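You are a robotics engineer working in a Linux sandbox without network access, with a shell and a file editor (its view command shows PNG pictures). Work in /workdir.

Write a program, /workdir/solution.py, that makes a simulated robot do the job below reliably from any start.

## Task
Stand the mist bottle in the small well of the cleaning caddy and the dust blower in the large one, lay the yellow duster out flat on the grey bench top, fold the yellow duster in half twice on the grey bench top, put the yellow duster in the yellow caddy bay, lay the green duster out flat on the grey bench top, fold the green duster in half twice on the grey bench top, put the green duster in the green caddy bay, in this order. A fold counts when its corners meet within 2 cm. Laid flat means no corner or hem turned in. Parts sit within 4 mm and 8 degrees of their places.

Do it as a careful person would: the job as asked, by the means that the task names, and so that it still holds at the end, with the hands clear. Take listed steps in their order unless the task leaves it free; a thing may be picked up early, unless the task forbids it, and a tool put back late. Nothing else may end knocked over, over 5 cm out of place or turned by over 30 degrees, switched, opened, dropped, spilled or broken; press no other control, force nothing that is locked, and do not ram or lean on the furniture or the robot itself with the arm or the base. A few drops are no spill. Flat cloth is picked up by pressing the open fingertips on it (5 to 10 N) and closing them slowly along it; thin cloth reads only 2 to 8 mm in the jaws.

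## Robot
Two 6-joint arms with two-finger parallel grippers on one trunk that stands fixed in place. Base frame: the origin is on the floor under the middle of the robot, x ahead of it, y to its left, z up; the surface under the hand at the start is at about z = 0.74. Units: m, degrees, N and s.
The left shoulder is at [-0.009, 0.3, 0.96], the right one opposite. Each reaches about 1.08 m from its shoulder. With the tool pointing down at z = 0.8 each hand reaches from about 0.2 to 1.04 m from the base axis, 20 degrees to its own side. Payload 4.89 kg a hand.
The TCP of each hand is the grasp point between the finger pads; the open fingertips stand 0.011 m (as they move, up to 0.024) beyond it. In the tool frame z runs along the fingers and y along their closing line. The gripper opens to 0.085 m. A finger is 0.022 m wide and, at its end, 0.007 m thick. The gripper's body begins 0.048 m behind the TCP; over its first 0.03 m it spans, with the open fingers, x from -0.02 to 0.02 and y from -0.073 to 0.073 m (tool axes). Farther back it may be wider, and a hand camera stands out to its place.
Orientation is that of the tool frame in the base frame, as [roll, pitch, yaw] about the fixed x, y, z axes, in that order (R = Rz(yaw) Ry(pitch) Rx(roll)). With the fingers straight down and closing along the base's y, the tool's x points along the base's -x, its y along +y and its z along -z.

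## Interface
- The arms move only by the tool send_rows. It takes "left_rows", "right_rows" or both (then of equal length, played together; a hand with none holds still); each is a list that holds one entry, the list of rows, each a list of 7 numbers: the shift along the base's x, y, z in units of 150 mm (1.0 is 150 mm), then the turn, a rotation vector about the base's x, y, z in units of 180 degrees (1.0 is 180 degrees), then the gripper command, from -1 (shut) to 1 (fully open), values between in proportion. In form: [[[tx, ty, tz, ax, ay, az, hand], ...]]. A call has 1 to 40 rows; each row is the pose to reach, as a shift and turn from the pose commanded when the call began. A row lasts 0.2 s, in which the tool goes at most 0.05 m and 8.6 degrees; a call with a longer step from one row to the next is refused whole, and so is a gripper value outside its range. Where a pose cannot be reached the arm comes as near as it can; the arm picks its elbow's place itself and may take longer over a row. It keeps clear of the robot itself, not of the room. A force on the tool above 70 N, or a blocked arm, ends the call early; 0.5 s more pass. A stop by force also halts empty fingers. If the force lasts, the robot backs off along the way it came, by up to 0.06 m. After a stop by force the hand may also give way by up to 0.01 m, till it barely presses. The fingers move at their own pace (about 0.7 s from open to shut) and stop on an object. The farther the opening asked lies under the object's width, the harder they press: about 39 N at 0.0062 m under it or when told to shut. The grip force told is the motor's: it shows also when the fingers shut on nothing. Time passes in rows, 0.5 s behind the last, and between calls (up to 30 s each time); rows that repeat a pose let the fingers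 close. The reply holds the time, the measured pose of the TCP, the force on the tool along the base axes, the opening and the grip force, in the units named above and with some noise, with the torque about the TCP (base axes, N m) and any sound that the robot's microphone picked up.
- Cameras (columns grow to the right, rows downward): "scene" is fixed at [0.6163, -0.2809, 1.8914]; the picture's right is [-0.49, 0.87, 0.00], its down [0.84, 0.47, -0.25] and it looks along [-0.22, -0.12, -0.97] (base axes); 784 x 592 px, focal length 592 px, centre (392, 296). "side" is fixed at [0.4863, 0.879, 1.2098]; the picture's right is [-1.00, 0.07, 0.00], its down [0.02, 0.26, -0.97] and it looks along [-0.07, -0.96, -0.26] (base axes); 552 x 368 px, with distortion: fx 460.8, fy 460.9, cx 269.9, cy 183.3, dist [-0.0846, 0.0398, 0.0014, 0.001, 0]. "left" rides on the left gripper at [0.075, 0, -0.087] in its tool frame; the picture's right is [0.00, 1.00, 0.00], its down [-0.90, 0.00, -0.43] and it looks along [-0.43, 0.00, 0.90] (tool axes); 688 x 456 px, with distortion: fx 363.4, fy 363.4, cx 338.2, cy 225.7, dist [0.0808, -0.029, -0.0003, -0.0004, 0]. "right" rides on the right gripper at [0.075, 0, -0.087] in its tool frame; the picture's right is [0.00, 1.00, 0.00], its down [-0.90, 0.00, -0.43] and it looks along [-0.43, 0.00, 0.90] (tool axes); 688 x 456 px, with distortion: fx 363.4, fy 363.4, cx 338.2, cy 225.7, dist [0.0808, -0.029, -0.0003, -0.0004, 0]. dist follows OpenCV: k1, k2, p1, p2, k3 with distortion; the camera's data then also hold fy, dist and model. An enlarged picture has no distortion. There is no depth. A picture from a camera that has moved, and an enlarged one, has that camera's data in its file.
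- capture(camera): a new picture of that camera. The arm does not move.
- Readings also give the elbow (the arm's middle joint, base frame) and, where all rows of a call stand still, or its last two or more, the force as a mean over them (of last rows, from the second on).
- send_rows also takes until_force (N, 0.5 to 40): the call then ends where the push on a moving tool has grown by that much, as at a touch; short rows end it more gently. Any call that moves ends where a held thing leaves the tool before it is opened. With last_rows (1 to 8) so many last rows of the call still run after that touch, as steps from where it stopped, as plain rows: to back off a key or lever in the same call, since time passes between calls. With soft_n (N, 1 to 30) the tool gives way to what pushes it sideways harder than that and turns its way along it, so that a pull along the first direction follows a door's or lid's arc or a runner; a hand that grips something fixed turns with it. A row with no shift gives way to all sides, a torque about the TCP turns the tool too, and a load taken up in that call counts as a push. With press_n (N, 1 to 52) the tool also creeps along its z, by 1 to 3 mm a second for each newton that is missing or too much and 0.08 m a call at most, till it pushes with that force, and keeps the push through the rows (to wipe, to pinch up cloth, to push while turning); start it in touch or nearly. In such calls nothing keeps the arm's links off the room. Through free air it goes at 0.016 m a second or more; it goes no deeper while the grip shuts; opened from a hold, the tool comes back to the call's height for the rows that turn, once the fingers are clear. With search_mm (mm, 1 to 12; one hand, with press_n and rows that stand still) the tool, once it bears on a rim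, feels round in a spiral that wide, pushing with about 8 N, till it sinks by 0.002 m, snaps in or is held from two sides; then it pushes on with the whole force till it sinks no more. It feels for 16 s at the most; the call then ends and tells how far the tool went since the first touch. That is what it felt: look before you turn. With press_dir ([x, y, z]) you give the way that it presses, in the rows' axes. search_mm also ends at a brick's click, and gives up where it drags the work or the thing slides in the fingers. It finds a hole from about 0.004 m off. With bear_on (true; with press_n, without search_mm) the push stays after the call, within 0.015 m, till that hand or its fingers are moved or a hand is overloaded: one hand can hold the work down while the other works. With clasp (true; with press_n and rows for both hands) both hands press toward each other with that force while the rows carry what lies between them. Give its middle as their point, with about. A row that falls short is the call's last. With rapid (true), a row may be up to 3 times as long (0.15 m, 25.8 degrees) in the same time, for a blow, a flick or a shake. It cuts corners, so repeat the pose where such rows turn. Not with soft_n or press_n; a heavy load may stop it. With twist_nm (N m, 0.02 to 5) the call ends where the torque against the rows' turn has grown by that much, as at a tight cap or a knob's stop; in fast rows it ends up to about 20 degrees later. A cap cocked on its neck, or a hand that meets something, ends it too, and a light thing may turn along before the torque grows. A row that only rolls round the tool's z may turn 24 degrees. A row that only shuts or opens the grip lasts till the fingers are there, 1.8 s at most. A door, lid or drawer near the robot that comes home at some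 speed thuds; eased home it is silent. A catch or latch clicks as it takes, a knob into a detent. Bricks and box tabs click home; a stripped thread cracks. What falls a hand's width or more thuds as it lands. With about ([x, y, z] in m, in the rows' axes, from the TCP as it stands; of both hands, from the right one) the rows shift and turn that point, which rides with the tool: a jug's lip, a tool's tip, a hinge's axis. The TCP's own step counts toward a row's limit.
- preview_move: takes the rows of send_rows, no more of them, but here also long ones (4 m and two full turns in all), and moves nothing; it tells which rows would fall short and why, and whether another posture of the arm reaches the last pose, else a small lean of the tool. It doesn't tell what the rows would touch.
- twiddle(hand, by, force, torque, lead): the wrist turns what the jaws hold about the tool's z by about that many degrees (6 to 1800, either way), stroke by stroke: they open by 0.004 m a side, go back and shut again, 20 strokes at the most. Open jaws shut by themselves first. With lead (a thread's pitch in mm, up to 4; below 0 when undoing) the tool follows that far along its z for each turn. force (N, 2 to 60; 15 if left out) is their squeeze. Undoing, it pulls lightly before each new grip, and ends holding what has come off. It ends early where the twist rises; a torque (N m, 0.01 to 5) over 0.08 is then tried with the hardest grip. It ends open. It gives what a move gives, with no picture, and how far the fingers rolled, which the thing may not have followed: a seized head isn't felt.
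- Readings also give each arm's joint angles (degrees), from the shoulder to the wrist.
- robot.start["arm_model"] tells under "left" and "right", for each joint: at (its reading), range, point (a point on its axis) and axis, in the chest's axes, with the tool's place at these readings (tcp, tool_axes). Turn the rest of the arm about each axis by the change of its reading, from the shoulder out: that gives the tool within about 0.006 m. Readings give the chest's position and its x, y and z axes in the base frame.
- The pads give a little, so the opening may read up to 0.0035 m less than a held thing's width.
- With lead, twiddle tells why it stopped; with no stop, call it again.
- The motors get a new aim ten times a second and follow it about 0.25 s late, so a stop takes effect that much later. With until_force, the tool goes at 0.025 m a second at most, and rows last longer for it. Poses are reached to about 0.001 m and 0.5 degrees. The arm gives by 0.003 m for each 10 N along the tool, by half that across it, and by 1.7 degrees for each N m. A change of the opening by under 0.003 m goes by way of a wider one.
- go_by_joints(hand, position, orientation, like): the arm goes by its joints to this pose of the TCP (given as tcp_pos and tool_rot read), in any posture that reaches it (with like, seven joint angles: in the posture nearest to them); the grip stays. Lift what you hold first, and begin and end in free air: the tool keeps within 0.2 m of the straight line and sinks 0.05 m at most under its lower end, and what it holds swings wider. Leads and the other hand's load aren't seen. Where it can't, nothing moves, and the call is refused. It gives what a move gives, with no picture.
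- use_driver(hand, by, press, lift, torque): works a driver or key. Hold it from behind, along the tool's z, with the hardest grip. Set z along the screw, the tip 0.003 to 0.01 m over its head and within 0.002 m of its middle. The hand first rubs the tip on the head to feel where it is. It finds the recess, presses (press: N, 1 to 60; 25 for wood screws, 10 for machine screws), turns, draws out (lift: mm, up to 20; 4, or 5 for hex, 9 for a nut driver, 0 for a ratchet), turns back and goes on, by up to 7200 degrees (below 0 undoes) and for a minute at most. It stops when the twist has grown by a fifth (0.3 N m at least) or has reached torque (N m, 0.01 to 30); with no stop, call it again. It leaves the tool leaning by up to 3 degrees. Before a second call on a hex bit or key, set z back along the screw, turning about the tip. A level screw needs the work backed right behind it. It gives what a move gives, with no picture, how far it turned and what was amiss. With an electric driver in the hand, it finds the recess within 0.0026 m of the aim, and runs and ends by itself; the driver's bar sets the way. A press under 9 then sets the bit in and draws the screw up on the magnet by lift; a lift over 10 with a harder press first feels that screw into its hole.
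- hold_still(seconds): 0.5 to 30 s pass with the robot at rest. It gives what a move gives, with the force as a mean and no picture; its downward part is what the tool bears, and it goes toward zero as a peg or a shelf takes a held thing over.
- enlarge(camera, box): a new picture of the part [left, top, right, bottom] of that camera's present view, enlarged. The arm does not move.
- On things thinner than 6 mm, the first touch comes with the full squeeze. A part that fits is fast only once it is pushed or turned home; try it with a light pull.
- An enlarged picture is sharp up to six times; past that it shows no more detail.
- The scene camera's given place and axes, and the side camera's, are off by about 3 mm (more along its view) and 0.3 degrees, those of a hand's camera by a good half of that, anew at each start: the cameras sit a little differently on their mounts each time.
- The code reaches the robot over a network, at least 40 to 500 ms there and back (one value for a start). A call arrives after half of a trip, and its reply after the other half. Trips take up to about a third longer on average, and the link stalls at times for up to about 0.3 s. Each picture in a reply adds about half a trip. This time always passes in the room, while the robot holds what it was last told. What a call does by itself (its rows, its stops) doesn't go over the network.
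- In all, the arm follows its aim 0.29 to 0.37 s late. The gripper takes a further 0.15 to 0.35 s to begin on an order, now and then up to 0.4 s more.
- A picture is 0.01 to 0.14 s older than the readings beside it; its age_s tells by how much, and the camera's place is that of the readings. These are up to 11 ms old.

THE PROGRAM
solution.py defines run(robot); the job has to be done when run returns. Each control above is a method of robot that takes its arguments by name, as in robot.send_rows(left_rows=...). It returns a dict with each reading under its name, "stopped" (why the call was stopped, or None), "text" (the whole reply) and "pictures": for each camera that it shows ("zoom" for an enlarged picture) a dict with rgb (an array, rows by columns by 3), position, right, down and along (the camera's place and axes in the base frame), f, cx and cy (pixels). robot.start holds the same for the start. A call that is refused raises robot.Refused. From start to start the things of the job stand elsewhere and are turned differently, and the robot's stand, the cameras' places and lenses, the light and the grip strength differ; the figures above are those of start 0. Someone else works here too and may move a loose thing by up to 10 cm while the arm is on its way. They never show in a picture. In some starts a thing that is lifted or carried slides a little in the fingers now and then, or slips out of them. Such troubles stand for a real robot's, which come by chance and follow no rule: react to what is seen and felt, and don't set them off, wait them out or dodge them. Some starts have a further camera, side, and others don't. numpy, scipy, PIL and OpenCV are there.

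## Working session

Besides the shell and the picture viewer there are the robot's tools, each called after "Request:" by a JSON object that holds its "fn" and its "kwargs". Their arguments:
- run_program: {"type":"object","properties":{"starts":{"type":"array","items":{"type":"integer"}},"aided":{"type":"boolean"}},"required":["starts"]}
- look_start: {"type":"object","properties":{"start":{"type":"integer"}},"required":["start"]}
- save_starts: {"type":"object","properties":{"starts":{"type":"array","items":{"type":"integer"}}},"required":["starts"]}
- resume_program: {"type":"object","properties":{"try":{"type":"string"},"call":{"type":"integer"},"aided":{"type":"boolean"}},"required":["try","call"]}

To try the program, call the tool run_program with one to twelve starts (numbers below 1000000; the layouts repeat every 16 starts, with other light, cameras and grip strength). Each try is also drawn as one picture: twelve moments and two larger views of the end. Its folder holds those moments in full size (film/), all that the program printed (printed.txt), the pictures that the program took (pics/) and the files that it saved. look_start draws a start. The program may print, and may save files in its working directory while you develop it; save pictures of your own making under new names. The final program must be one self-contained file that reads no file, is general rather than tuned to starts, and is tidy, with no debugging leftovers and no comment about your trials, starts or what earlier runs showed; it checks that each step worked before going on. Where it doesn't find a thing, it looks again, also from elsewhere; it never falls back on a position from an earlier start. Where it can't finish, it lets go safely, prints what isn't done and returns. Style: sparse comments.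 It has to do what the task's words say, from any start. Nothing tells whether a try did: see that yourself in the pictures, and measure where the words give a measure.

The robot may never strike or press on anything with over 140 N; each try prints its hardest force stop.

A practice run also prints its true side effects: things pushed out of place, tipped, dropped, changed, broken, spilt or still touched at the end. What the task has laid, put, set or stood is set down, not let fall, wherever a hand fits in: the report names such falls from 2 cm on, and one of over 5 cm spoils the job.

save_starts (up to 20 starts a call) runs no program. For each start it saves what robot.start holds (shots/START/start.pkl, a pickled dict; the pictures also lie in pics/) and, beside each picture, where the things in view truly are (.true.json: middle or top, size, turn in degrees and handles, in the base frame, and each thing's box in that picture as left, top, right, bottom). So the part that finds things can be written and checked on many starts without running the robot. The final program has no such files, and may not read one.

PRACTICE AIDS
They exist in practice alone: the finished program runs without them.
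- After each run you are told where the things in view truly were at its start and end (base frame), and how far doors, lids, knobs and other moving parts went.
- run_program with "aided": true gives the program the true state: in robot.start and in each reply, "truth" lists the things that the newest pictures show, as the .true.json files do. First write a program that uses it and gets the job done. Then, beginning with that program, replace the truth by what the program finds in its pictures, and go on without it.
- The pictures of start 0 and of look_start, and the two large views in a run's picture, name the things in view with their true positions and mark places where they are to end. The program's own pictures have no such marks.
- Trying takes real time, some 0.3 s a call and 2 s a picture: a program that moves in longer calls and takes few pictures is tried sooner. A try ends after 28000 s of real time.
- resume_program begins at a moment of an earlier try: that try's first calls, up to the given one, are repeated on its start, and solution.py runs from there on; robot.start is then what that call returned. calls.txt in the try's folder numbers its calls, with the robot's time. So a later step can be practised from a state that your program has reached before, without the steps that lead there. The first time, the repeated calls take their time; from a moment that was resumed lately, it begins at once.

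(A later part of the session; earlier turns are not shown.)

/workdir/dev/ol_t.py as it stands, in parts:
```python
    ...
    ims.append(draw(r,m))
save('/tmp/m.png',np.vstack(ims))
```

Request:
{"fn": "run_program", "kwargs": {"starts": [0,1,2,4,6,9,12,13,14,16], "aided": true}}

```text
start 0: the program ran to its end; ended at 204 s after 87 calls; force stops 0; side effects: none; picture: runs/013_start0/film.png
truly, at the start (base frame, m): mist bottle middle [0.444, -0.123, 0.8], turned -54.0 degrees; dust blower middle [0.593, -0.365, 0.799], turned -172.0 degrees; yellow duster middle [0.555, -0.772, 0.765]; grey bench top top [0.648, -0.227, 0.74], turned -90.0 degrees; yellow caddy bay top [0.585, -0.192, 0.744], turned -90.0 degrees; green duster middle [0.712, -0.797, 0.762]; green caddy bay top [0.392, -0.192, 0.744], turned -90.0 degrees; cleaning caddy middle [0.488, -0.155, 0.753], turned -90.0 degrees; cloth tub middle [0.644, -0.78, 0.765], turned -99.0 degrees; teal t-shirt middle [0.607, 0.325, 0.774]; wash basket middle [0.51, 0.332, 0.775], turned -90.0 degrees
truly, at the end (base frame, m): mist bottle middle [0.433, -0.124, 0.8], turned -54.0 degrees; dust blower middle [0.593, -0.365, 0.799], turned -172.0 degrees; yellow duster middle [0.873, 0.124, 0.75]; grey bench top top [0.648, -0.227, 0.74], turned -90.0 degrees; yellow caddy bay top [0.574, -0.193, 0.744], turned -90.0 degrees; green duster middle [0.712, -0.797, 0.761]; green caddy bay top [0.381, -0.193, 0.744], turned -90.0 degrees; teal t-shirt middle [0.607, 0.325, 0.774]; wash basket middle [0.51, 0.332, 0.775], turned -90.0 degrees; teal t-shirt middle [0.413, 0.34, 0.774]

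start 1: the program ran to its end; ended at 215 s after 107 calls; force stops 1, the hardest at 82 N; side effects: none; picture: runs/013_start1/film.png
truly, at the start (base frame, m): mist bottle middle [0.609, 0.066, 0.796], turned -149.0 degrees; dust blower middle [0.565, -0.307, 0.799], turned -22.0 degrees; yellow duster middle [0.36, -0.687, 0.765]; grey bench top top [0.598, -0.177, 0.74], turned -90.0 degrees; yellow caddy bay top [0.535, -0.142, 0.744], turned -90.0 degrees; green duster middle [0.517, -0.659, 0.762]; green caddy bay top [0.342, -0.142, 0.744], turned -90.0 degrees; cleaning caddy middle [0.438, -0.105, 0.753], turned -90.0 degrees; cloth tub middle [0.446, -0.666, 0.765], turned -80.0 degrees
truly, at the end (base frame, m): mist bottle middle [0.525, 0.058, 0.759], turned -86.0 degrees; dust blower middle [0.565, -0.307, 0.799], turned -22.0 degrees; yellow duster middle [0.845, 0.003, 0.743]; grey bench top top [0.598, -0.177, 0.74], turned -90.0 degrees; yellow caddy bay top [0.532, -0.142, 0.744], turned -90.0 degrees; green duster middle [0.517, -0.66, 0.761]; green caddy bay top [0.339, -0.143, 0.744], turned -90.0 degrees; teal t-shirt middle [0.555, 0.381, 0.773]; wash basket middle [0.458, 0.387, 0.775], turned -89.0 degrees; teal t-shirt middle [0.36, 0.392, 0.773]

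start 2: the program ran to its end; ended at 203 s after 84 calls; force stops 1, the hardest at 70 N; side effects: none; picture: runs/013_start2/film.png
truly, at the start (base frame, m): mist bottle middle [0.577, -0.19, 0.8], turned 116.0 degrees; dust blower middle [0.449, 0.076, 0.799], turned 167.0 degrees; yellow duster middle [0.668, -0.475, 0.765]; grey bench top top [0.598, -0.177, 0.74], turned -90.0 degrees; yellow caddy bay top [0.535, -0.142, 0.744], turned -90.0 degrees; green duster middle [0.513, -0.439, 0.762]; green caddy bay top [0.342, -0.142, 0.744], turned -90.0 degrees; cleaning caddy middle [0.438, -0.105, 0.753], turned -90.0 degrees; cloth tub middle [0.58, -0.46, 0.765], turned 77.0 degrees
truly, at the end (base frame, m): mist bottle middle [0.577, -0.19, 0.8], turned 116.0 degrees; dust blower middle [0.449, 0.076, 0.799], turned 167.0 degrees; yellow duster middle [0.789, -0.009, 0.748]; grey bench top top [0.598, -0.177, 0.74], turned -90.0 degrees; yellow caddy bay top [0.535, -0.142, 0.744], turned -90.0 degrees; green duster middle [0.513, -0.439, 0.761]; green caddy bay top [0.342, -0.142, 0.744], turned -90.0 degrees; teal t-shirt middle [0.557, 0.375, 0.774]; wash basket middle [0.46, 0.382, 0.775], turned -90.0 degrees; teal t-shirt middle [0.363, 0.39, 0.774]

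start 4: the program ran to its end; ended at 210 s after 84 calls; force stops 0; side effects: none; picture: runs/013_start4/film.png
truly, at the start (base frame, m): mist bottle middle [0.456, -0.312, 0.796], turned -171.0 degrees; dust blower middle [0.534, -0.043, 0.811], turned 86.0 degrees; yellow duster middle [0.534, -0.71, 0.765]; grey bench top top [0.648, -0.227, 0.74], turned -90.0 degrees; yellow caddy bay top [0.585, -0.192, 0.744], turned -90.0 degrees; green duster middle [0.689, -0.746, 0.762]; green caddy bay top [0.392, -0.192, 0.744], turned -90.0 degrees; cleaning caddy middle [0.488, -0.155, 0.753], turned -90.0 degrees; cloth tub middle [0.622, -0.724, 0.765], turned -103.0 degrees; teal t-shirt middle [0.607, 0.325, 0.774]
truly, at the end (base frame, m): mist bottle middle [0.456, -0.312, 0.796], turned -171.0 degrees; dust blower middle [0.534, -0.043, 0.811], turned 86.0 degrees; yellow duster middle [0.875, 0.124, 0.753]; grey bench top top [0.648, -0.227, 0.74], turned -90.0 degrees; yellow caddy bay top [0.585, -0.192, 0.744], turned -90.0 degrees; green duster middle [0.689, -0.746, 0.761]; green caddy bay top [0.392, -0.192, 0.744], turned -90.0 degrees; teal t-shirt middle [0.595, 0.33, 0.773]; wash basket middle [0.497, 0.34, 0.775], turned -90.0 degrees; teal t-shirt middle [0.401, 0.347, 0.773]

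start 6: the program ran to its end; ended at 203 s after 89 calls; force stops 0; side effects: none; picture: runs/013_start6/film.png
truly, at the start (base frame, m): mist bottle middle [0.475, -0.026, 0.8], turned -90.0 degrees; dust blower middle [0.513, 0.097, 0.811], turned -49.0 degrees; yellow duster middle [0.459, -0.617, 0.765]; grey bench top top [0.598, -0.077, 0.74], turned -90.0 degrees; yellow caddy bay top [0.535, -0.042, 0.744], turned -90.0 degrees; green duster middle [0.617, -0.629, 0.762]; green caddy bay top [0.342, -0.042, 0.744], turned -90.0 degrees; cleaning caddy middle [0.438, -0.005, 0.753], turned -90.0 degrees; cloth tub middle [0.547, -0.618, 0.765], turned -94.0 degrees
truly, at the end (base frame, m): mist bottle middle [0.463, -0.024, 0.8], turned -91.0 degrees; dust blower middle [0.502, 0.099, 0.811], turned -50.0 degrees; yellow duster middle [0.764, 0.014, 0.746]; grey bench top top [0.598, -0.077, 0.74], turned -90.0 degrees; yellow caddy bay top [0.523, -0.04, 0.744], turned -91.0 degrees; green duster middle [0.617, -0.629, 0.761]; green caddy bay top [0.33, -0.038, 0.744], turned -91.0 degrees; teal t-shirt middle [0.557, 0.474, 0.774]; wash basket middle [0.46, 0.482, 0.775], turned -90.0 degrees

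start 9: the program ran to its end; ended at 190 s after 93 calls; force stops 0; side effects: tee basket was pushed out of place; picture: runs/013_start9/film.png
truly, at the start (base frame, m): mist bottle middle [0.433, -0.238, 0.8], turned -162.0 degrees; dust blower middle [0.545, -0.214, 0.803], turned 72.0 degrees; yellow duster middle [0.646, -0.594, 0.765]; grey bench top top [0.648, -0.227, 0.74], turned -90.0 degrees; yellow caddy bay top [0.585, -0.192, 0.744], turned -90.0 degrees; green duster middle [0.489, -0.569, 0.762]; green caddy bay top [0.392, -0.192, 0.744], turned -90.0 degrees; cloth tub middle [0.558, -0.586, 0.765], turned 81.0 degrees; cleaning caddy middle [0.488, -0.155, 0.753], turned -90.0 degrees
truly, at the end (base frame, m): mist bottle middle [0.421, -0.24, 0.8], turned -162.0 degrees; dust blower middle [0.533, -0.215, 0.803], turned 73.0 degrees; yellow duster middle [0.834, -0.011, 0.744]; grey bench top top [0.648, -0.227, 0.74], turned -90.0 degrees; yellow caddy bay top [0.573, -0.193, 0.744], turned -90.0 degrees; green duster middle [0.489, -0.569, 0.761]; green caddy bay top [0.38, -0.194, 0.744], turned -90.0 degrees; teal t-shirt middle [0.56, 0.367, 0.773]; wash basket middle [0.462, 0.37, 0.775], turned -87.0 degrees; teal t-shirt middle [0.365, 0.373, 0.773]

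start 12: the program ran to its end; ended at 218 s after 91 calls; force stops 3, the hardest at 100 N; side effects: cloth yellow is still touched; picture: runs/013_start12/film.png
truly, at the start (base frame, m): mist bottle middle [0.425, 0.108, 0.766], turned -68.0 degrees; dust blower middle [0.509, 0.191, 0.799], turned 46.0 degrees; yellow duster middle [0.595, -0.363, 0.765]; grey bench top top [0.598, -0.077, 0.74], turned -90.0 degrees; yellow caddy bay top [0.534, -0.042, 0.744], turned -90.0 degrees; green duster middle [0.438, -0.389, 0.762]; green caddy bay top [0.341, -0.042, 0.744], turned -90.0 degrees; cleaning caddy middle [0.438, -0.005, 0.753], turned -90.0 degrees; cloth tub middle [0.508, -0.383, 0.765], turned 99.0 degrees
truly, at the end (base frame, m): mist bottle middle [0.415, 0.108, 0.766], turned -27.0 degrees; dust blower middle [0.509, 0.191, 0.799], turned 46.0 degrees; yellow duster middle [0.859, -0.025, 0.744]; grey bench top top [0.598, -0.077, 0.74], turned -90.0 degrees; yellow caddy bay top [0.523, -0.043, 0.744], turned -90.0 degrees; green duster middle [0.438, -0.389, 0.761]; green caddy bay top [0.33, -0.042, 0.744], turned -90.0 degrees

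start 13: the program ran to its end; ended at 207 s after 92 calls; force stops 0; side effects: tee basket was pushed out of place; picture: runs/013_start13/film.png
truly, at the start (base frame, m): mist bottle middle [0.449, -0.049, 0.796], turned 102.0 degrees; dust blower middle [0.649, -0.386, 0.799], turned -50.0 degrees; yellow duster middle [0.649, -0.582, 0.765]; grey bench top top [0.648, -0.277, 0.74], turned -90.0 degrees; yellow caddy bay top [0.585, -0.242, 0.744], turned -90.0 degrees; green duster middle [0.492, -0.611, 0.762]; green caddy bay top [0.392, -0.242, 0.744], turned -90.0 degrees; cleaning caddy middle [0.488, -0.205, 0.753], turned -90.0 degrees; cloth tub middle [0.563, -0.604, 0.765], turned 101.0 degrees; teal t-shirt middle [0.607, 0.274, 0.774]; wash basket middle [0.51, 0.282, 0.775], turned -90.0 degrees
truly, at the end (base frame, m): mist bottle middle [0.449, -0.049, 0.796], turned 102.0 degrees; dust blower middle [0.649, -0.386, 0.799], turned -50.0 degrees; yellow duster middle [0.821, -0.067, 0.744]; grey bench top top [0.648, -0.277, 0.74], turned -90.0 degrees; yellow caddy bay top [0.585, -0.242, 0.744], turned -90.0 degrees; green duster middle [0.493, -0.611, 0.761]; green caddy bay top [0.392, -0.242, 0.744], turned -90.0 degrees; teal t-shirt middle [0.57, 0.353, 0.773]; wash basket middle [0.474, 0.34, 0.775], turned -78.0 degrees; teal t-shirt middle [0.377, 0.324, 0.773]

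start 14: the program ran to its end; ended at 207 s after 95 calls; force stops 0; side effects: none; picture: runs/013_start14/film.png
truly, at the start (base frame, m): mist bottle middle [0.604, -0.214, 0.8], turned -43.0 degrees; dust blower middle [0.656, -0.367, 0.799], turned -107.0 degrees; yellow duster middle [0.396, -0.7, 0.765]; grey bench top top [0.648, -0.227, 0.74], turned -90.0 degrees; yellow caddy bay top [0.585, -0.192, 0.744], turned -90.0 degrees; green duster middle [0.555, -0.683, 0.762]; green caddy bay top [0.392, -0.192, 0.744], turned -90.0 degrees; cloth tub middle [0.484, -0.685, 0.765], turned -84.0 degrees; cleaning caddy middle [0.488, -0.155, 0.753], turned -90.0 degrees
truly, at the end (base frame, m): mist bottle middle [0.604, -0.214, 0.8], turned -43.0 degrees; dust blower middle [0.656, -0.367, 0.799], turned -107.0 degrees; yellow duster middle [0.836, -0.013, 0.752]; grey bench top top [0.648, -0.227, 0.74], turned -90.0 degrees; yellow caddy bay top [0.585, -0.192, 0.744], turned -90.0 degrees; green duster middle [0.554, -0.683, 0.761]; green caddy bay top [0.392, -0.192, 0.744], turned -90.0 degrees; teal t-shirt middle [0.607, 0.325, 0.774]; wash basket middle [0.51, 0.332, 0.775], turned -90.0 degrees; teal t-shirt middle [0.413, 0.34, 0.774]

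start 16: the program ran to its end; ended at 189 s after 84 calls; force stops 0; side effects: none; picture: runs/013_start16/film.png
truly, at the start (base frame, m): mist bottle middle [0.444, -0.123, 0.8], turned -54.0 degrees; dust blower middle [0.593, -0.365, 0.799], turned -172.0 degrees; yellow duster middle [0.555, -0.772, 0.765]; grey bench top top [0.648, -0.227, 0.74], turned -90.0 degrees; yellow caddy bay top [0.585, -0.192, 0.744], turned -90.0 degrees; green duster middle [0.712, -0.797, 0.762]; green caddy bay top [0.392, -0.192, 0.744], turned -90.0 degrees; cleaning caddy middle [0.488, -0.155, 0.753], turned -90.0 degrees; teal t-shirt middle [0.607, 0.325, 0.774]; wash basket middle [0.51, 0.332, 0.775], turned -90.0 degrees
truly, at the end (base frame, m): mist bottle middle [0.444, -0.123, 0.8], turned -54.0 degrees; dust blower middle [0.593, -0.365, 0.799], turned -172.0 degrees; yellow duster middle [0.816, -0.026, 0.749]; grey bench top top [0.648, -0.227, 0.74], turned -90.0 degrees; yellow caddy bay top [0.585, -0.192, 0.744], turned -90.0 degrees; green duster middle [0.712, -0.797, 0.761]; green caddy bay top [0.392, -0.192, 0.744], turned -90.0 degrees; teal t-shirt middle [0.606, 0.325, 0.773]; wash basket middle [0.509, 0.333, 0.775], turned -90.0 degrees; teal t-shirt middle [0.412, 0.34, 0.773]
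```

```bash
cd /workdir; cat > dev/seq.py <<'E'
import sys,glob,cv2,numpy as np,re
# seq.py run starts|all scale [both] [from:to]
run=sys.argv[1]; ds=sorted(glob.glob(f'/workdir/runs/{run}_start*'),key=lambda d:int(re.findall(r'\d+',d)[-1]))
if sys.argv[2]!='all': ds=[f'/workdir/runs/{run}_start{s}' for s in sys.argv[2].split(',')]
sc=float(sys.argv[3]); both='both' in sys.argv; sl=slice(None)
for x in sys.argv[4:]:
    if ':' in x: sl=slice(*[int(v) if v else None for v in x.split(':')])
rows=[]; cols=int(2000/(625*sc))
for d in ds:
    ims=[]
    for f in sorted(glob.glob(d+'/L*.png'))[sl]:
        im=cv2.imread(f); W=im.shape[1]//2
        im=np.vstack([im[:,:W],im[:,W:]]) if both else im[:,:W]
        im=cv2.resize(im,(int(625*sc),int(506*sc*(1+both))),interpolation=cv2.INTER_AREA)
        cv2.putText(im,d.split('start')[1]+' '+f.split('/')[-1][:-4],(4,im.shape[0]-5),0,0.45,(255,255,255),1); ims.append(im)
    for i in range(0,len(ims),cols): rows.append(np.hstack(ims[i:i+cols]))
W=max(r.shape[1] for r in rows)
cv2.imwrite('/tmp/m.png',np.vstack([np.pad(r,((0,0),(0,W-r.shape[1]),(0,0))) for r in rows]))
E
python3 dev/seq.py 013 0,1,2,4,6 0.45; cp /tmp/m.png /tmp/n.png; python3 dev/seq.py 013 9,12,13,14,16 0.45; grep -E "note|SLIP|SHORT|CRASH|no action" runs/013_start*/log.txt | cut -c6-260
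```

```text
013_start1/log.txt:[72|326|c31]    note: left hand out of reach, approached as far as the arm can: row 1 (row 1: the arm would meet the other arm; short by 0.006 m and 0.0 degrees)
013_start1/log.txt:[210|735|c103]    note: stops so far: 1, the hardest at 82 N
013_start1/log.txt:[210|735|c103]    note: stopped in row 8 (right hand): the force on the tool passed its limit at 82 N (the readings are from after the stop); the commanded pose is now the measured one
013_start1/log.txt:[213|740|c104]    note: stops so far: 1, the hardest at 82 N
013_start1/log.txt:[215|743|c106]    note: stops so far: 1, the hardest at 82 N
013_start12/log.txt:[120|548|c47]    note: stops so far: 1, the hardest at 83 N
013_start12/log.txt:[120|548|c47]    note: stopped in row 7 (right hand): the force on the tool passed its limit at 83 N (the readings are from after the stop); the commanded pose is now the measured one
013_start12/log.txt:[123|555|c48]    note: stops so far: 1, the hardest at 83 N
013_start12/log.txt:[125|558|c50]    note: stops so far: 1, the hardest at 83 N
013_start12/log.txt:[131|566|c52]    note: stops so far: 1, the hardest at 83 N
013_start12/log.txt:[132|570|c53]    note: stops so far: 1, the hardest at 83 N
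013_start12/log.txt:[136|582|c54]    note: stops so far: 1, the hardest at 83 N
013_start12/log.txt:[137|587|c55]    note: stops so far: 1, the hardest at 83 N
013_start12/log.txt:[140|598|c56]    note: stops so far: 1, the hardest at 83 N
013_start12/log.txt:[141|603|c57]    note: stops so far: 1, the hardest at 83 N
013_start12/log.txt:[145|620|c58]    note: stops so far: 1, the hardest at 83 N
013_start12/log.txt:[146|625|c59]    note: stops so far: 1, the hardest at 83 N
013_start12/log.txt:[149|634|c60]    note: stops so far: 1, the hardest at 83 N
013_start12/log.txt:[152|640|c61]    note: stops so far: 1, the hardest at 83 N
013_start12/log.txt:[155|644|c63]    note: stops so far: 1, the hardest at 83 N
013_start12/log.txt:[160|652|c65]    note: stops so far: 1, the hardest at 83 N
013_start12/log.txt:[161|658|c66]    note: stops so far: 1, the hardest at 83 N
013_start12/log.txt:[164|670|c67]    note: stops so far: 1, the hardest at 83 N
013_start12/log.txt:[166|683|c68]    note: stops so far: 1, the hardest at 83 N
013_start12/log.txt:[168|689|c69]    note: stops so far: 1, the hardest at 83 N
013_start12/log.txt:[171|707|c70]    note: stops so far: 1, the hardest at 83 N
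013_start12/log.txt:[173|714|c71]    note: stops so far: 1, the hardest at 83 N
013_start12/log.txt:[178|739|c72]    note: stops so far: 1, the hardest at 83 N
013_start12/log.txt:[179|744|c73]    note: stops so far: 1, the hardest at 83 N
013_start12/log.txt:[182|751|c74]    note: stops so far: 1, the hardest at 83 N
013_start12/log.txt:[187|759|c75]    note: stops so far: 1, the hardest at 83 N
013_start12/log.txt:[189|762|c77]    note: stops so far: 1, the hardest at 83 N
013_start12/log.txt:[194|768|c79]    note: stops so far: 1, the hardest at 83 N
013_start12/log.txt:[196|775|c80]    note: stops so far: 1, the hardest at 83 N
013_start12/log.txt:[199|786|c81]    note: stops so far: 1, the hardest at 83 N
013_start12/log.txt:[200|793|c82]    note: stops so far: 1, the hardest at 83 N
013_start12/log.txt:[203|807|c83]    note: stops so far: 1, the hardest at 83 N
013_start12/log.txt:[205|817|c84]    note: stops so far: 1, the hardest at 83 N
013_start12/log.txt:[209|838|c85]    note: stops so far: 1, the hardest at 83 N
013_start12/log.txt:[210|846|c86]    note: stops so far: 1, the hardest at 83 N
013_start12/log.txt:[212|853|c87]    note: right hand out of reach, approached as far as the arm can: row 5 (row 5: joint 3 at its end (1 is at the shoulder); short by 0.004 m and 0.0 degrees)
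013_start12/log.txt:[212|853|c87]    note: stops so far: 2, the hardest at 100 N
013_start12/log.txt:[212|853|c87]    note: stopped in row 5 (left hand): the force on the tool passed its limit at 100 N (the readings are from after the stop); the commanded pose is now the measured one
013_start12/log.txt:[213|857|c88]    note: stops so far: 3, the hardest at 100 N
013_start12/log.txt:[213|857|c88]    note: stopped in row 1 (right hand): the force on the tool passed its limit at 70 N (the readings are from after the stop); the commanded pose is now the measured one
013_start12/log.txt:[217|868|c90]    note: stops so far: 3, the hardest at 100 N
013_start13/log.txt:[63|280|c25] SLIP empty left [0.8449, 0.0074, 0.7668] [179.8, 32.0, 94.3] F[-1.4, -0.3, 7.9] w=0.0024 ff=44.2 right [0.835, -0.0544, 0.7655] [179.9, 0.0, 146.5] F[-0.5, -1.7, 7.4] w=0.0001 ff=30.9
013_start14/log.txt:[162|661|c73]    note: left hand out of reach, approached as far as the arm can: row 1 (row 1: the arm would meet the other arm; short by 0.022 m and 0.0 degrees)
013_start14/log.txt:[162|661|c73]    note: right hand out of reach, approached as far as the arm can: row 1 (row 1: the arm would meet the other arm; short by 0.022 m and 0.0 degrees)
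013_start16/log.txt:[150|619|c66] SLIP empty left [0.8213, -0.0567, 0.7674] [-179.6, 24.0, 52.4] F[-1.4, 0.7, 8.2] w=0.0006 ff=41.6 right [0.8161, -0.1271, 0.7656] [180.0, 0.2, 138.6] F[-0.3, -1.6, 5.0] w=0.0022 ff=41.9
013_start2/log.txt:[189|735|c79]    note: stops so far: 1, the hardest at 70 N
013_start2/log.txt:[189|735|c79]    note: stopped in row 17 (left hand): the force on the tool passed its limit at 70 N (the readings are from after the stop) (hand on the other arm); the commanded pose is now the measured one
013_start2/log.txt:[189|735|c79] SLIP stopped in row 17 (left hand): the force on the tool passed its limit at 70 N (the readings are from after the stop) (hand on the other arm); the commanded pose is now the measured one left [0.8997, 0.0382, 0.7943] [1
013_start2/log.txt:[195|743|c80]    note: stops so far: 1, the hardest at 70 N
013_start2/log.txt:[201|749|c81]    note: stops so far: 1, the hardest at 70 N
013_start2/log.txt:[203|752|c83]    note: stops so far: 1, the hardest at 70 N
013_start9/log.txt:[152|622|c70]    note: left hand out of reach, approached as far as the arm can: row 8 (row 8: the arm would meet the other arm; short by 0.035 m and 2.0 degrees)
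013_start9/log.txt:[152|622|c70]    note: right hand out of reach, approached as far as the arm can: row 8 (row 8: the arm would meet the other arm; short by 0.021 m and 1.0 degrees)
013_start9/log.txt:[152|622|c70] SHORT left [0.973,0.083,0.766] left [0.8853, 0.1548, 0.8709] [-180.0, 17.2, 175.4] F[0.1, -0.2, -0.3] w=0.0571 ff=0.0
013_start9/log.txt:[152|622|c70] SLIP out of reach left [0.8853, 0.1548, 0.8709] [-180.0, 17.2, 175.4] F[0.1, -0.2, -0.3] w=0.0571 ff=0.0 right [0.7365, 0.1047, 0.9076] [178.2, 14.3, 177.8] F[-0.8, -0.4, 0.2] w=0.0574 ff=0.0
```

View /tmp/n.png

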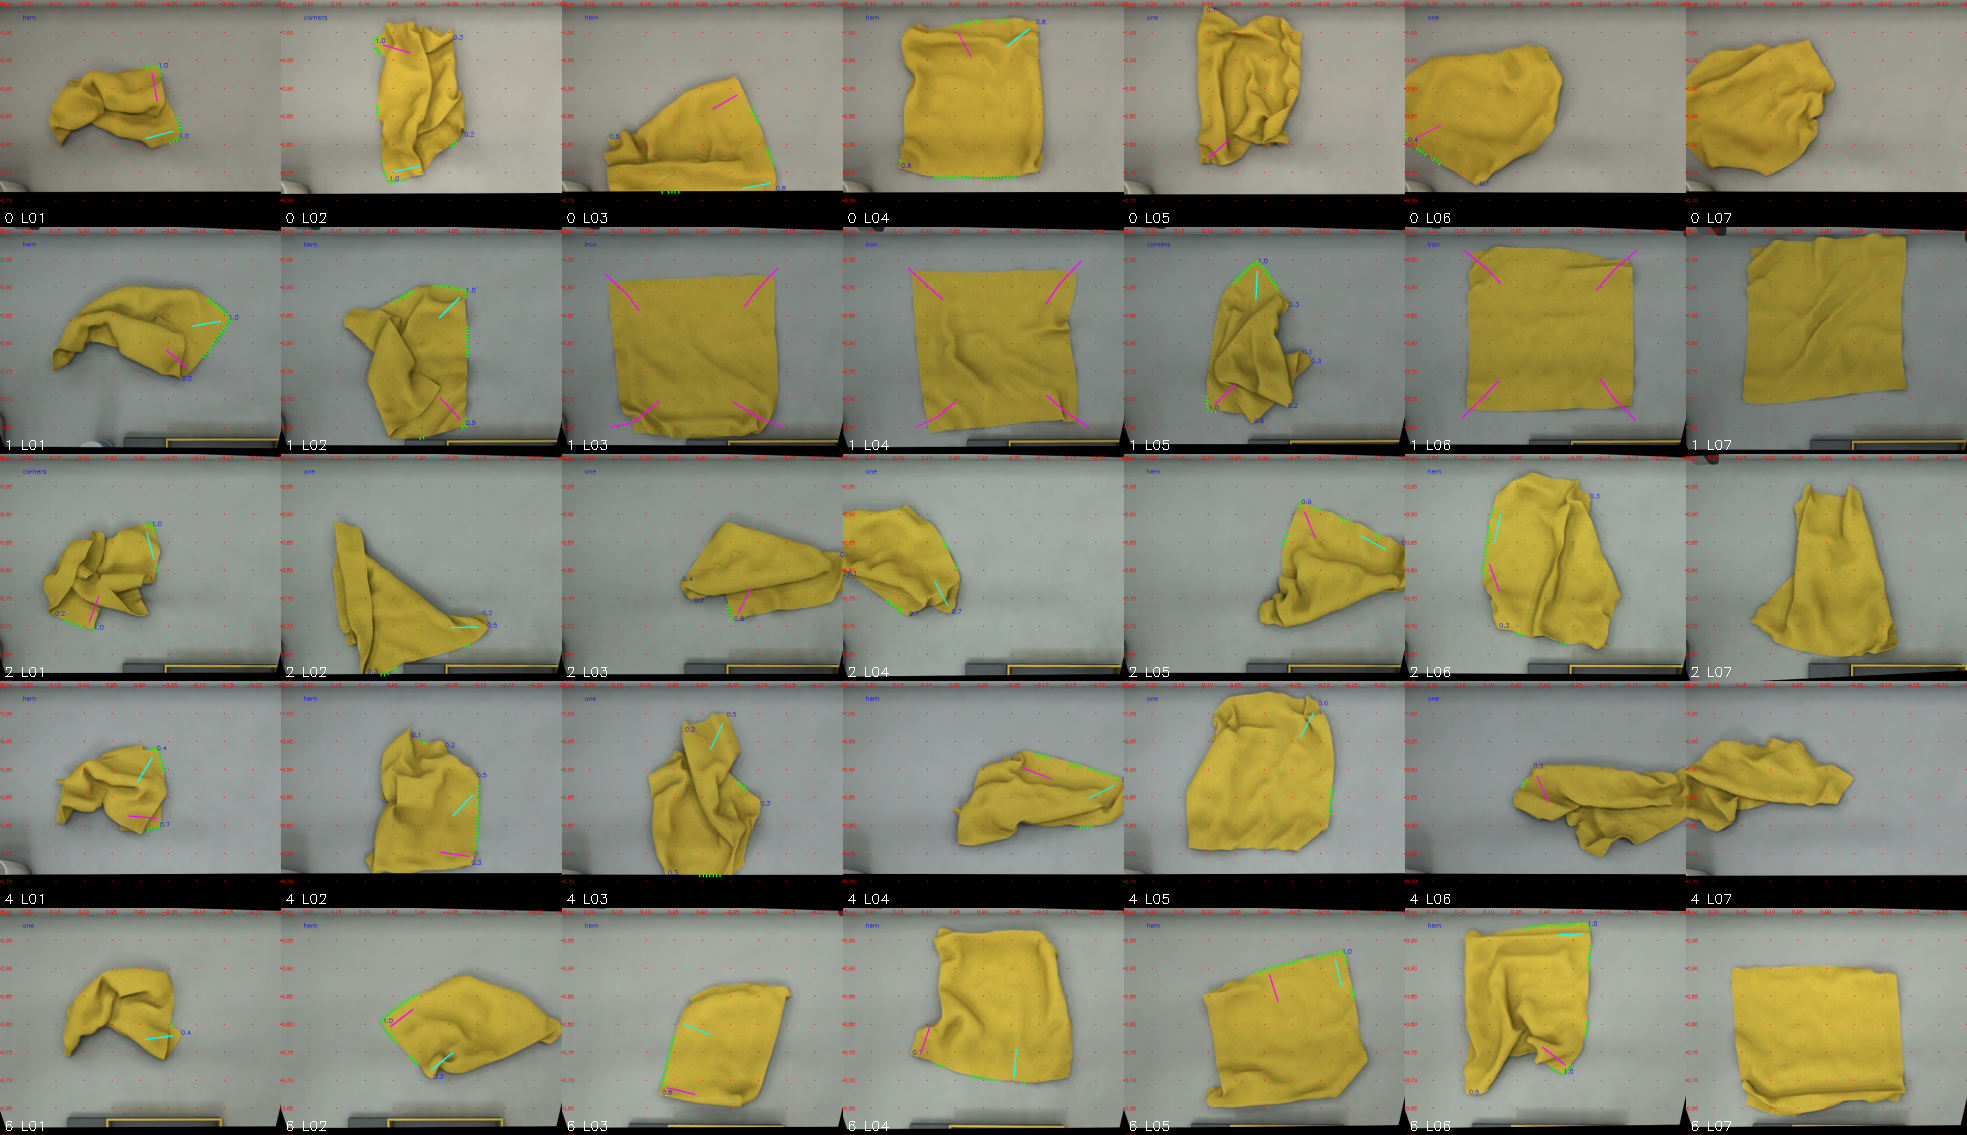

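View /tmp/m.png

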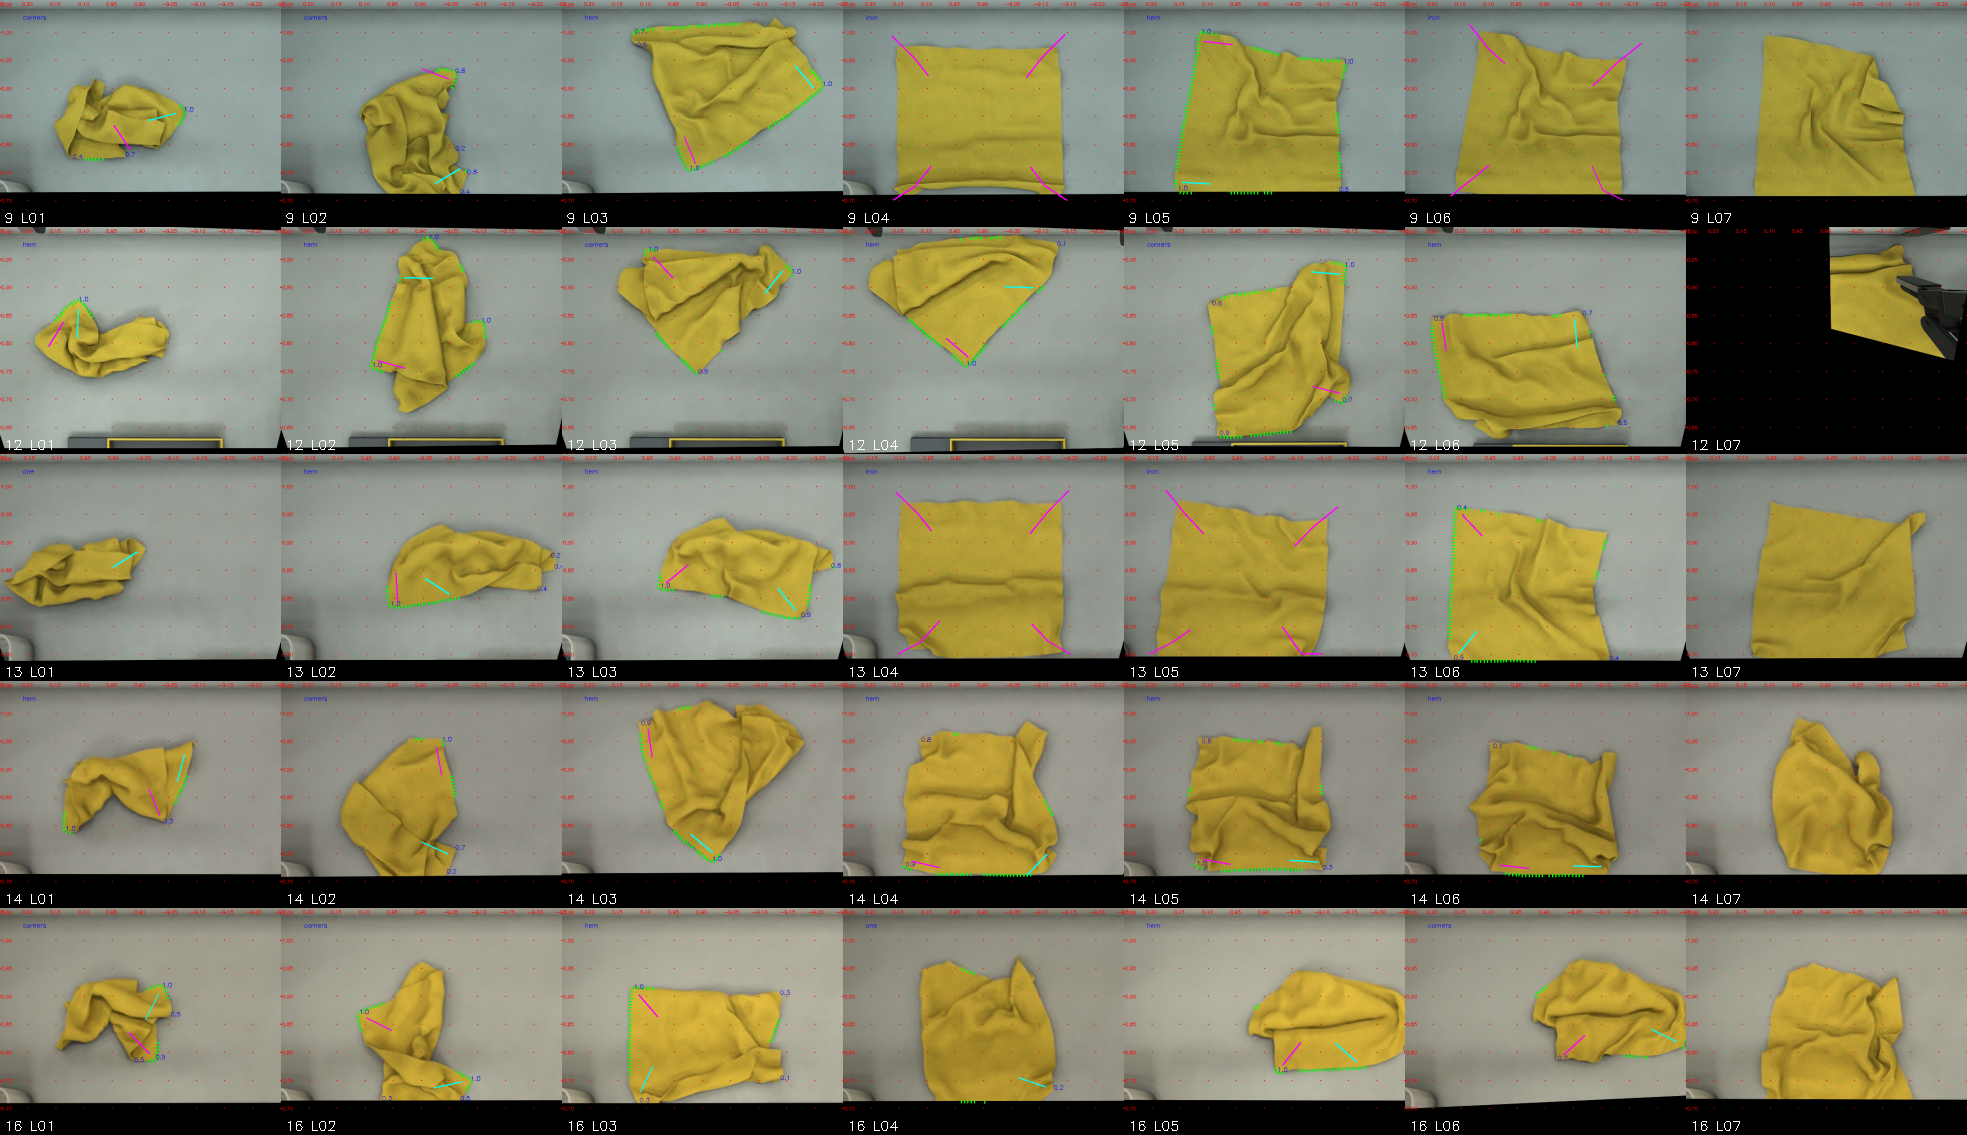

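```bash
cd /workdir; python3 dev/seq.py 013 9,13,1 0.8 both 2:6; cp /tmp/m.png /tmp/n.png; grep -E "stroked|area|taut" runs/013_start{9,13}/log.txt | cut -c16-200 | grep -v "look" | head -50
```

```text
/log.txt:[32|177|c12] area 0.01867 sides [0.153,0.137,0.158,0.081] corners ((1 [0.859,-0.077]) (0.7072 [0.779,0.027]) (0.3696 [0.775,0.121]) (0 [0.872,0.114])) hems ((0.09368 0.3137) (0
/log.txt:[48|272|c19] taut 0.06894 2.8 0.0031 0.0033
/log.txt:[61|326|c26] area 0.0274 sides [0.178,0.141,0.13,0.215] corners ((0.8113 [0.928,-0.06]) (0.7901 [0.747,-0.081]) (0.3936 [0.712,-0.068]) (0.1852 [0.79,-0.06])) hems ((0.03397 1)
/log.txt:[77|381|c32] taut 0.2494 1.9 0.0021 0.0041
/log.txt:[89|422|c38] area 0.05264 sides [0.249,0.262,0.278,0.144] corners ((1 [0.755,0.023]) (1 [0.904,-0.213]) (0.6578 [0.998,0.12]) (0.506 [0.975,0.117])) hems ((0.2794 0.7483) (0.22
/log.txt:[103|466|c44] taut 0.2489 2.4 0.0024 0.0024
/log.txt:[117|508|c51] area 0.07229 sides [0.278,0.257,0.281,0.256] corners ((1 [0.972,0.149]) (1 [0.968,-0.128]) (0.7762 [0.716,0.147]) (0.666 [0.712,-0.136])) hems ((0.2767 0.9296) (0
/log.txt:[125|545|c55] stroked left [0.703, 0.166, 0.7652] [-159.6, 0.4, 179.9] F[7.9, -8.0, 3.0] w=0.0 ff=20.6 [-4.4,4.2,10.6]
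/log.txt:[131|572|c58] stroked left [0.9885, 0.1711, 0.7666] [-156.8, 9.5, 180.0] F[-1.6, -2.4, 4.4] w=0.0 ff=20.6 [1.,3.5,10.9]
/log.txt:[137|591|c62] stroked right [0.7006, -0.1555, 0.764] [160.1, 0.1, -179.7] F[0.2, -0.2, 1.2] w=0.0 ff=21.8 [-2.4,1.1,11.2]
/log.txt:[143|609|c65] stroked right [0.9907, -0.1532, 0.7663] [156.7, 11.3, 179.8] F[-1.8, 1.4, 2.5] w=0.0 ff=21.8 [2.8,-2.4,9.1]
/log.txt:[148|619|c69] area 0.0683 sides [0.259,0.284,0.286,0.229] corners ((1 [0.999,0.113]) (1 [0.718,0.154]) (1 [0.945,-0.14]) (0.7815 [0.716,-0.132])) hems ((0.2836 0.9379) (0.2588 
/log.txt:[158|632|c75] area 0.06987 sides [0.261,0.286,0.287,0.236] corners ((1 [1.001,0.114]) (1 [0.719,0.155]) (1 [0.946,-0.142]) (0.9141 [0.71,-0.132])) hems ((0.2856 1) (0.2613 0.69
/log.txt:[167|652|c79] stroked left [1.0068, 0.1439, 0.7665] [-154.7, 15.3, -179.6] F[-2.6, -3.0, 4.2] w=0.0001 ff=19.5 [0.7,1.2,9.8]
/log.txt:[172|672|c82] stroked left [0.7084, 0.1754, 0.7652] [-159.7, 0.1, -179.9] F[1.7, -1.6, 2.8] w=0.0001 ff=20.0 [-0.1,1.1,10.6]
/log.txt:[179|695|c86] stroked right [0.9708, -0.167, 0.765] [157.1, 4.4, -179.5] F[-20.4, 23.9, 6.8] w=0.0 ff=19.4 [19.9,-21.6,8.6]
/log.txt:[185|715|c89] stroked right [0.7011, -0.1441, 0.7655] [159.7, 0.3, 179.8] F[0.7, 2.2, 4.1] w=0.0 ff=19.3 [-2.,-1.3,10.4]
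3/log.txt:[27|160|c11] area 0.01639 sides [0.158,0.1,0.157,0.093] corners ((0 [0.896,-0.007]) (0 [0.89,0.078]) (0 [0.885,0.114]) (0 [0.866,0.125])) hems ()
3/log.txt:[53|259|c22] area 0.02587 sides [0.214,0.152,0.261,0.065] corners ((1 [0.788,0.008]) (0.4257 [0.853,-0.283]) (0.4098 [0.814,-0.253]) (0.2499 [0.874,-0.277])) hems ((0.1239 1) 
3/log.txt:[73|301|c30] area 0.0306 sides [0.223,0.137,0.253,0.119] corners ((1 [0.819,0.028]) (0.8646 [0.767,-0.222]) (0.7673 [0.855,-0.276]) (0 [0.905,-0.16])) hems ((0.2561 0.4586) (0
3/log.txt:[88|347|c36] taut 0.2019 2.25 0.0025 0.0019
3/log.txt:[102|389|c43] area 0.07537 sides [0.279,0.259,0.265,0.259] corners ((1 [0.968,0.098]) (1 [0.964,-0.181]) (0.671 [0.705,-0.184]) (0.4312 [0.71,0.081])) hems ((0.2793 0.375) (0.
3/log.txt:[111|431|c47] stroked left [0.703, 0.1117, 0.765] [-159.5, 0.7, -179.9] F[5.4, -6.2, 3.6] w=0.0 ff=35.4 [-4.7,4.3,9.8]
3/log.txt:[118|472|c50] stroked left [0.9837, 0.1178, 0.7654] [-155.8, 11.3, -179.7] F[-1.1, -1.4, 2.0] w=0.0 ff=34.8 [-0.6,2.3,9.9]
3/log.txt:[125|500|c54] stroked right [0.7004, -0.2096, 0.7638] [159.8, 0.0, 179.8] F[1.6, 2.3, 4.8] w=0.0 ff=35.4 [0.,-0.4,9.4]
3/log.txt:[132|523|c57] stroked right [0.9883, -0.2078, 0.7648] [158.1, 7.7, -180.0] F[-1.0, 0.9, 1.8] w=0.0 ff=35.0 [-1.5,-0.2,9.8]
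3/log.txt:[138|532|c61] area 0.06978 sides [0.263,0.276,0.265,0.241] corners ((1 [0.971,0.104]) (0.966 [0.936,-0.156]) (0.7937 [0.697,0.138]) (0.05566 [0.697,-0.126])) hems ((0.2627 0.3
3/log.txt:[147|552|c65] stroked left [0.9871, 0.1378, 0.7661] [-156.3, 11.2, -179.7] F[-1.7, -2.4, 5.1] w=0.0002 ff=35.4 [1.6,0.6,8.9]
3/log.txt:[154|600|c68] stroked left [0.7028, 0.1626, 0.765] [-159.4, 0.3, 180.0] F[8.6, -9.8, 2.7] w=0.0002 ff=35.6 [-6.2,6.4,10.7]
3/log.txt:[162|655|c72] stroked right [0.9624, -0.1857, 0.7644] [159.3, 1.9, -180.0] F[0.7, -0.5, -0.6] w=0.0 ff=35.3 [1.7,-1.5,11.]
3/log.txt:[168|677|c75] stroked right [0.7018, -0.1552, 0.7652] [160.0, 0.1, -179.8] F[1.6, 3.3, 4.4] w=0.0 ff=35.1 [-0.6,-0.2,10.5]
3/log.txt:[174|688|c79] area 0.06333 sides [0.268,0.269,0.276,0.224] corners ((0.8973 [0.69,0.116]) (0.4084 [0.689,-0.16]) (0.3955 [0.959,0.111]) (0.02079 [0.94,-0.023])) hems ((0.269 0
3/log.txt:[190|728|c85] taut 0.1817 2.4 0.0021 0.0025
```

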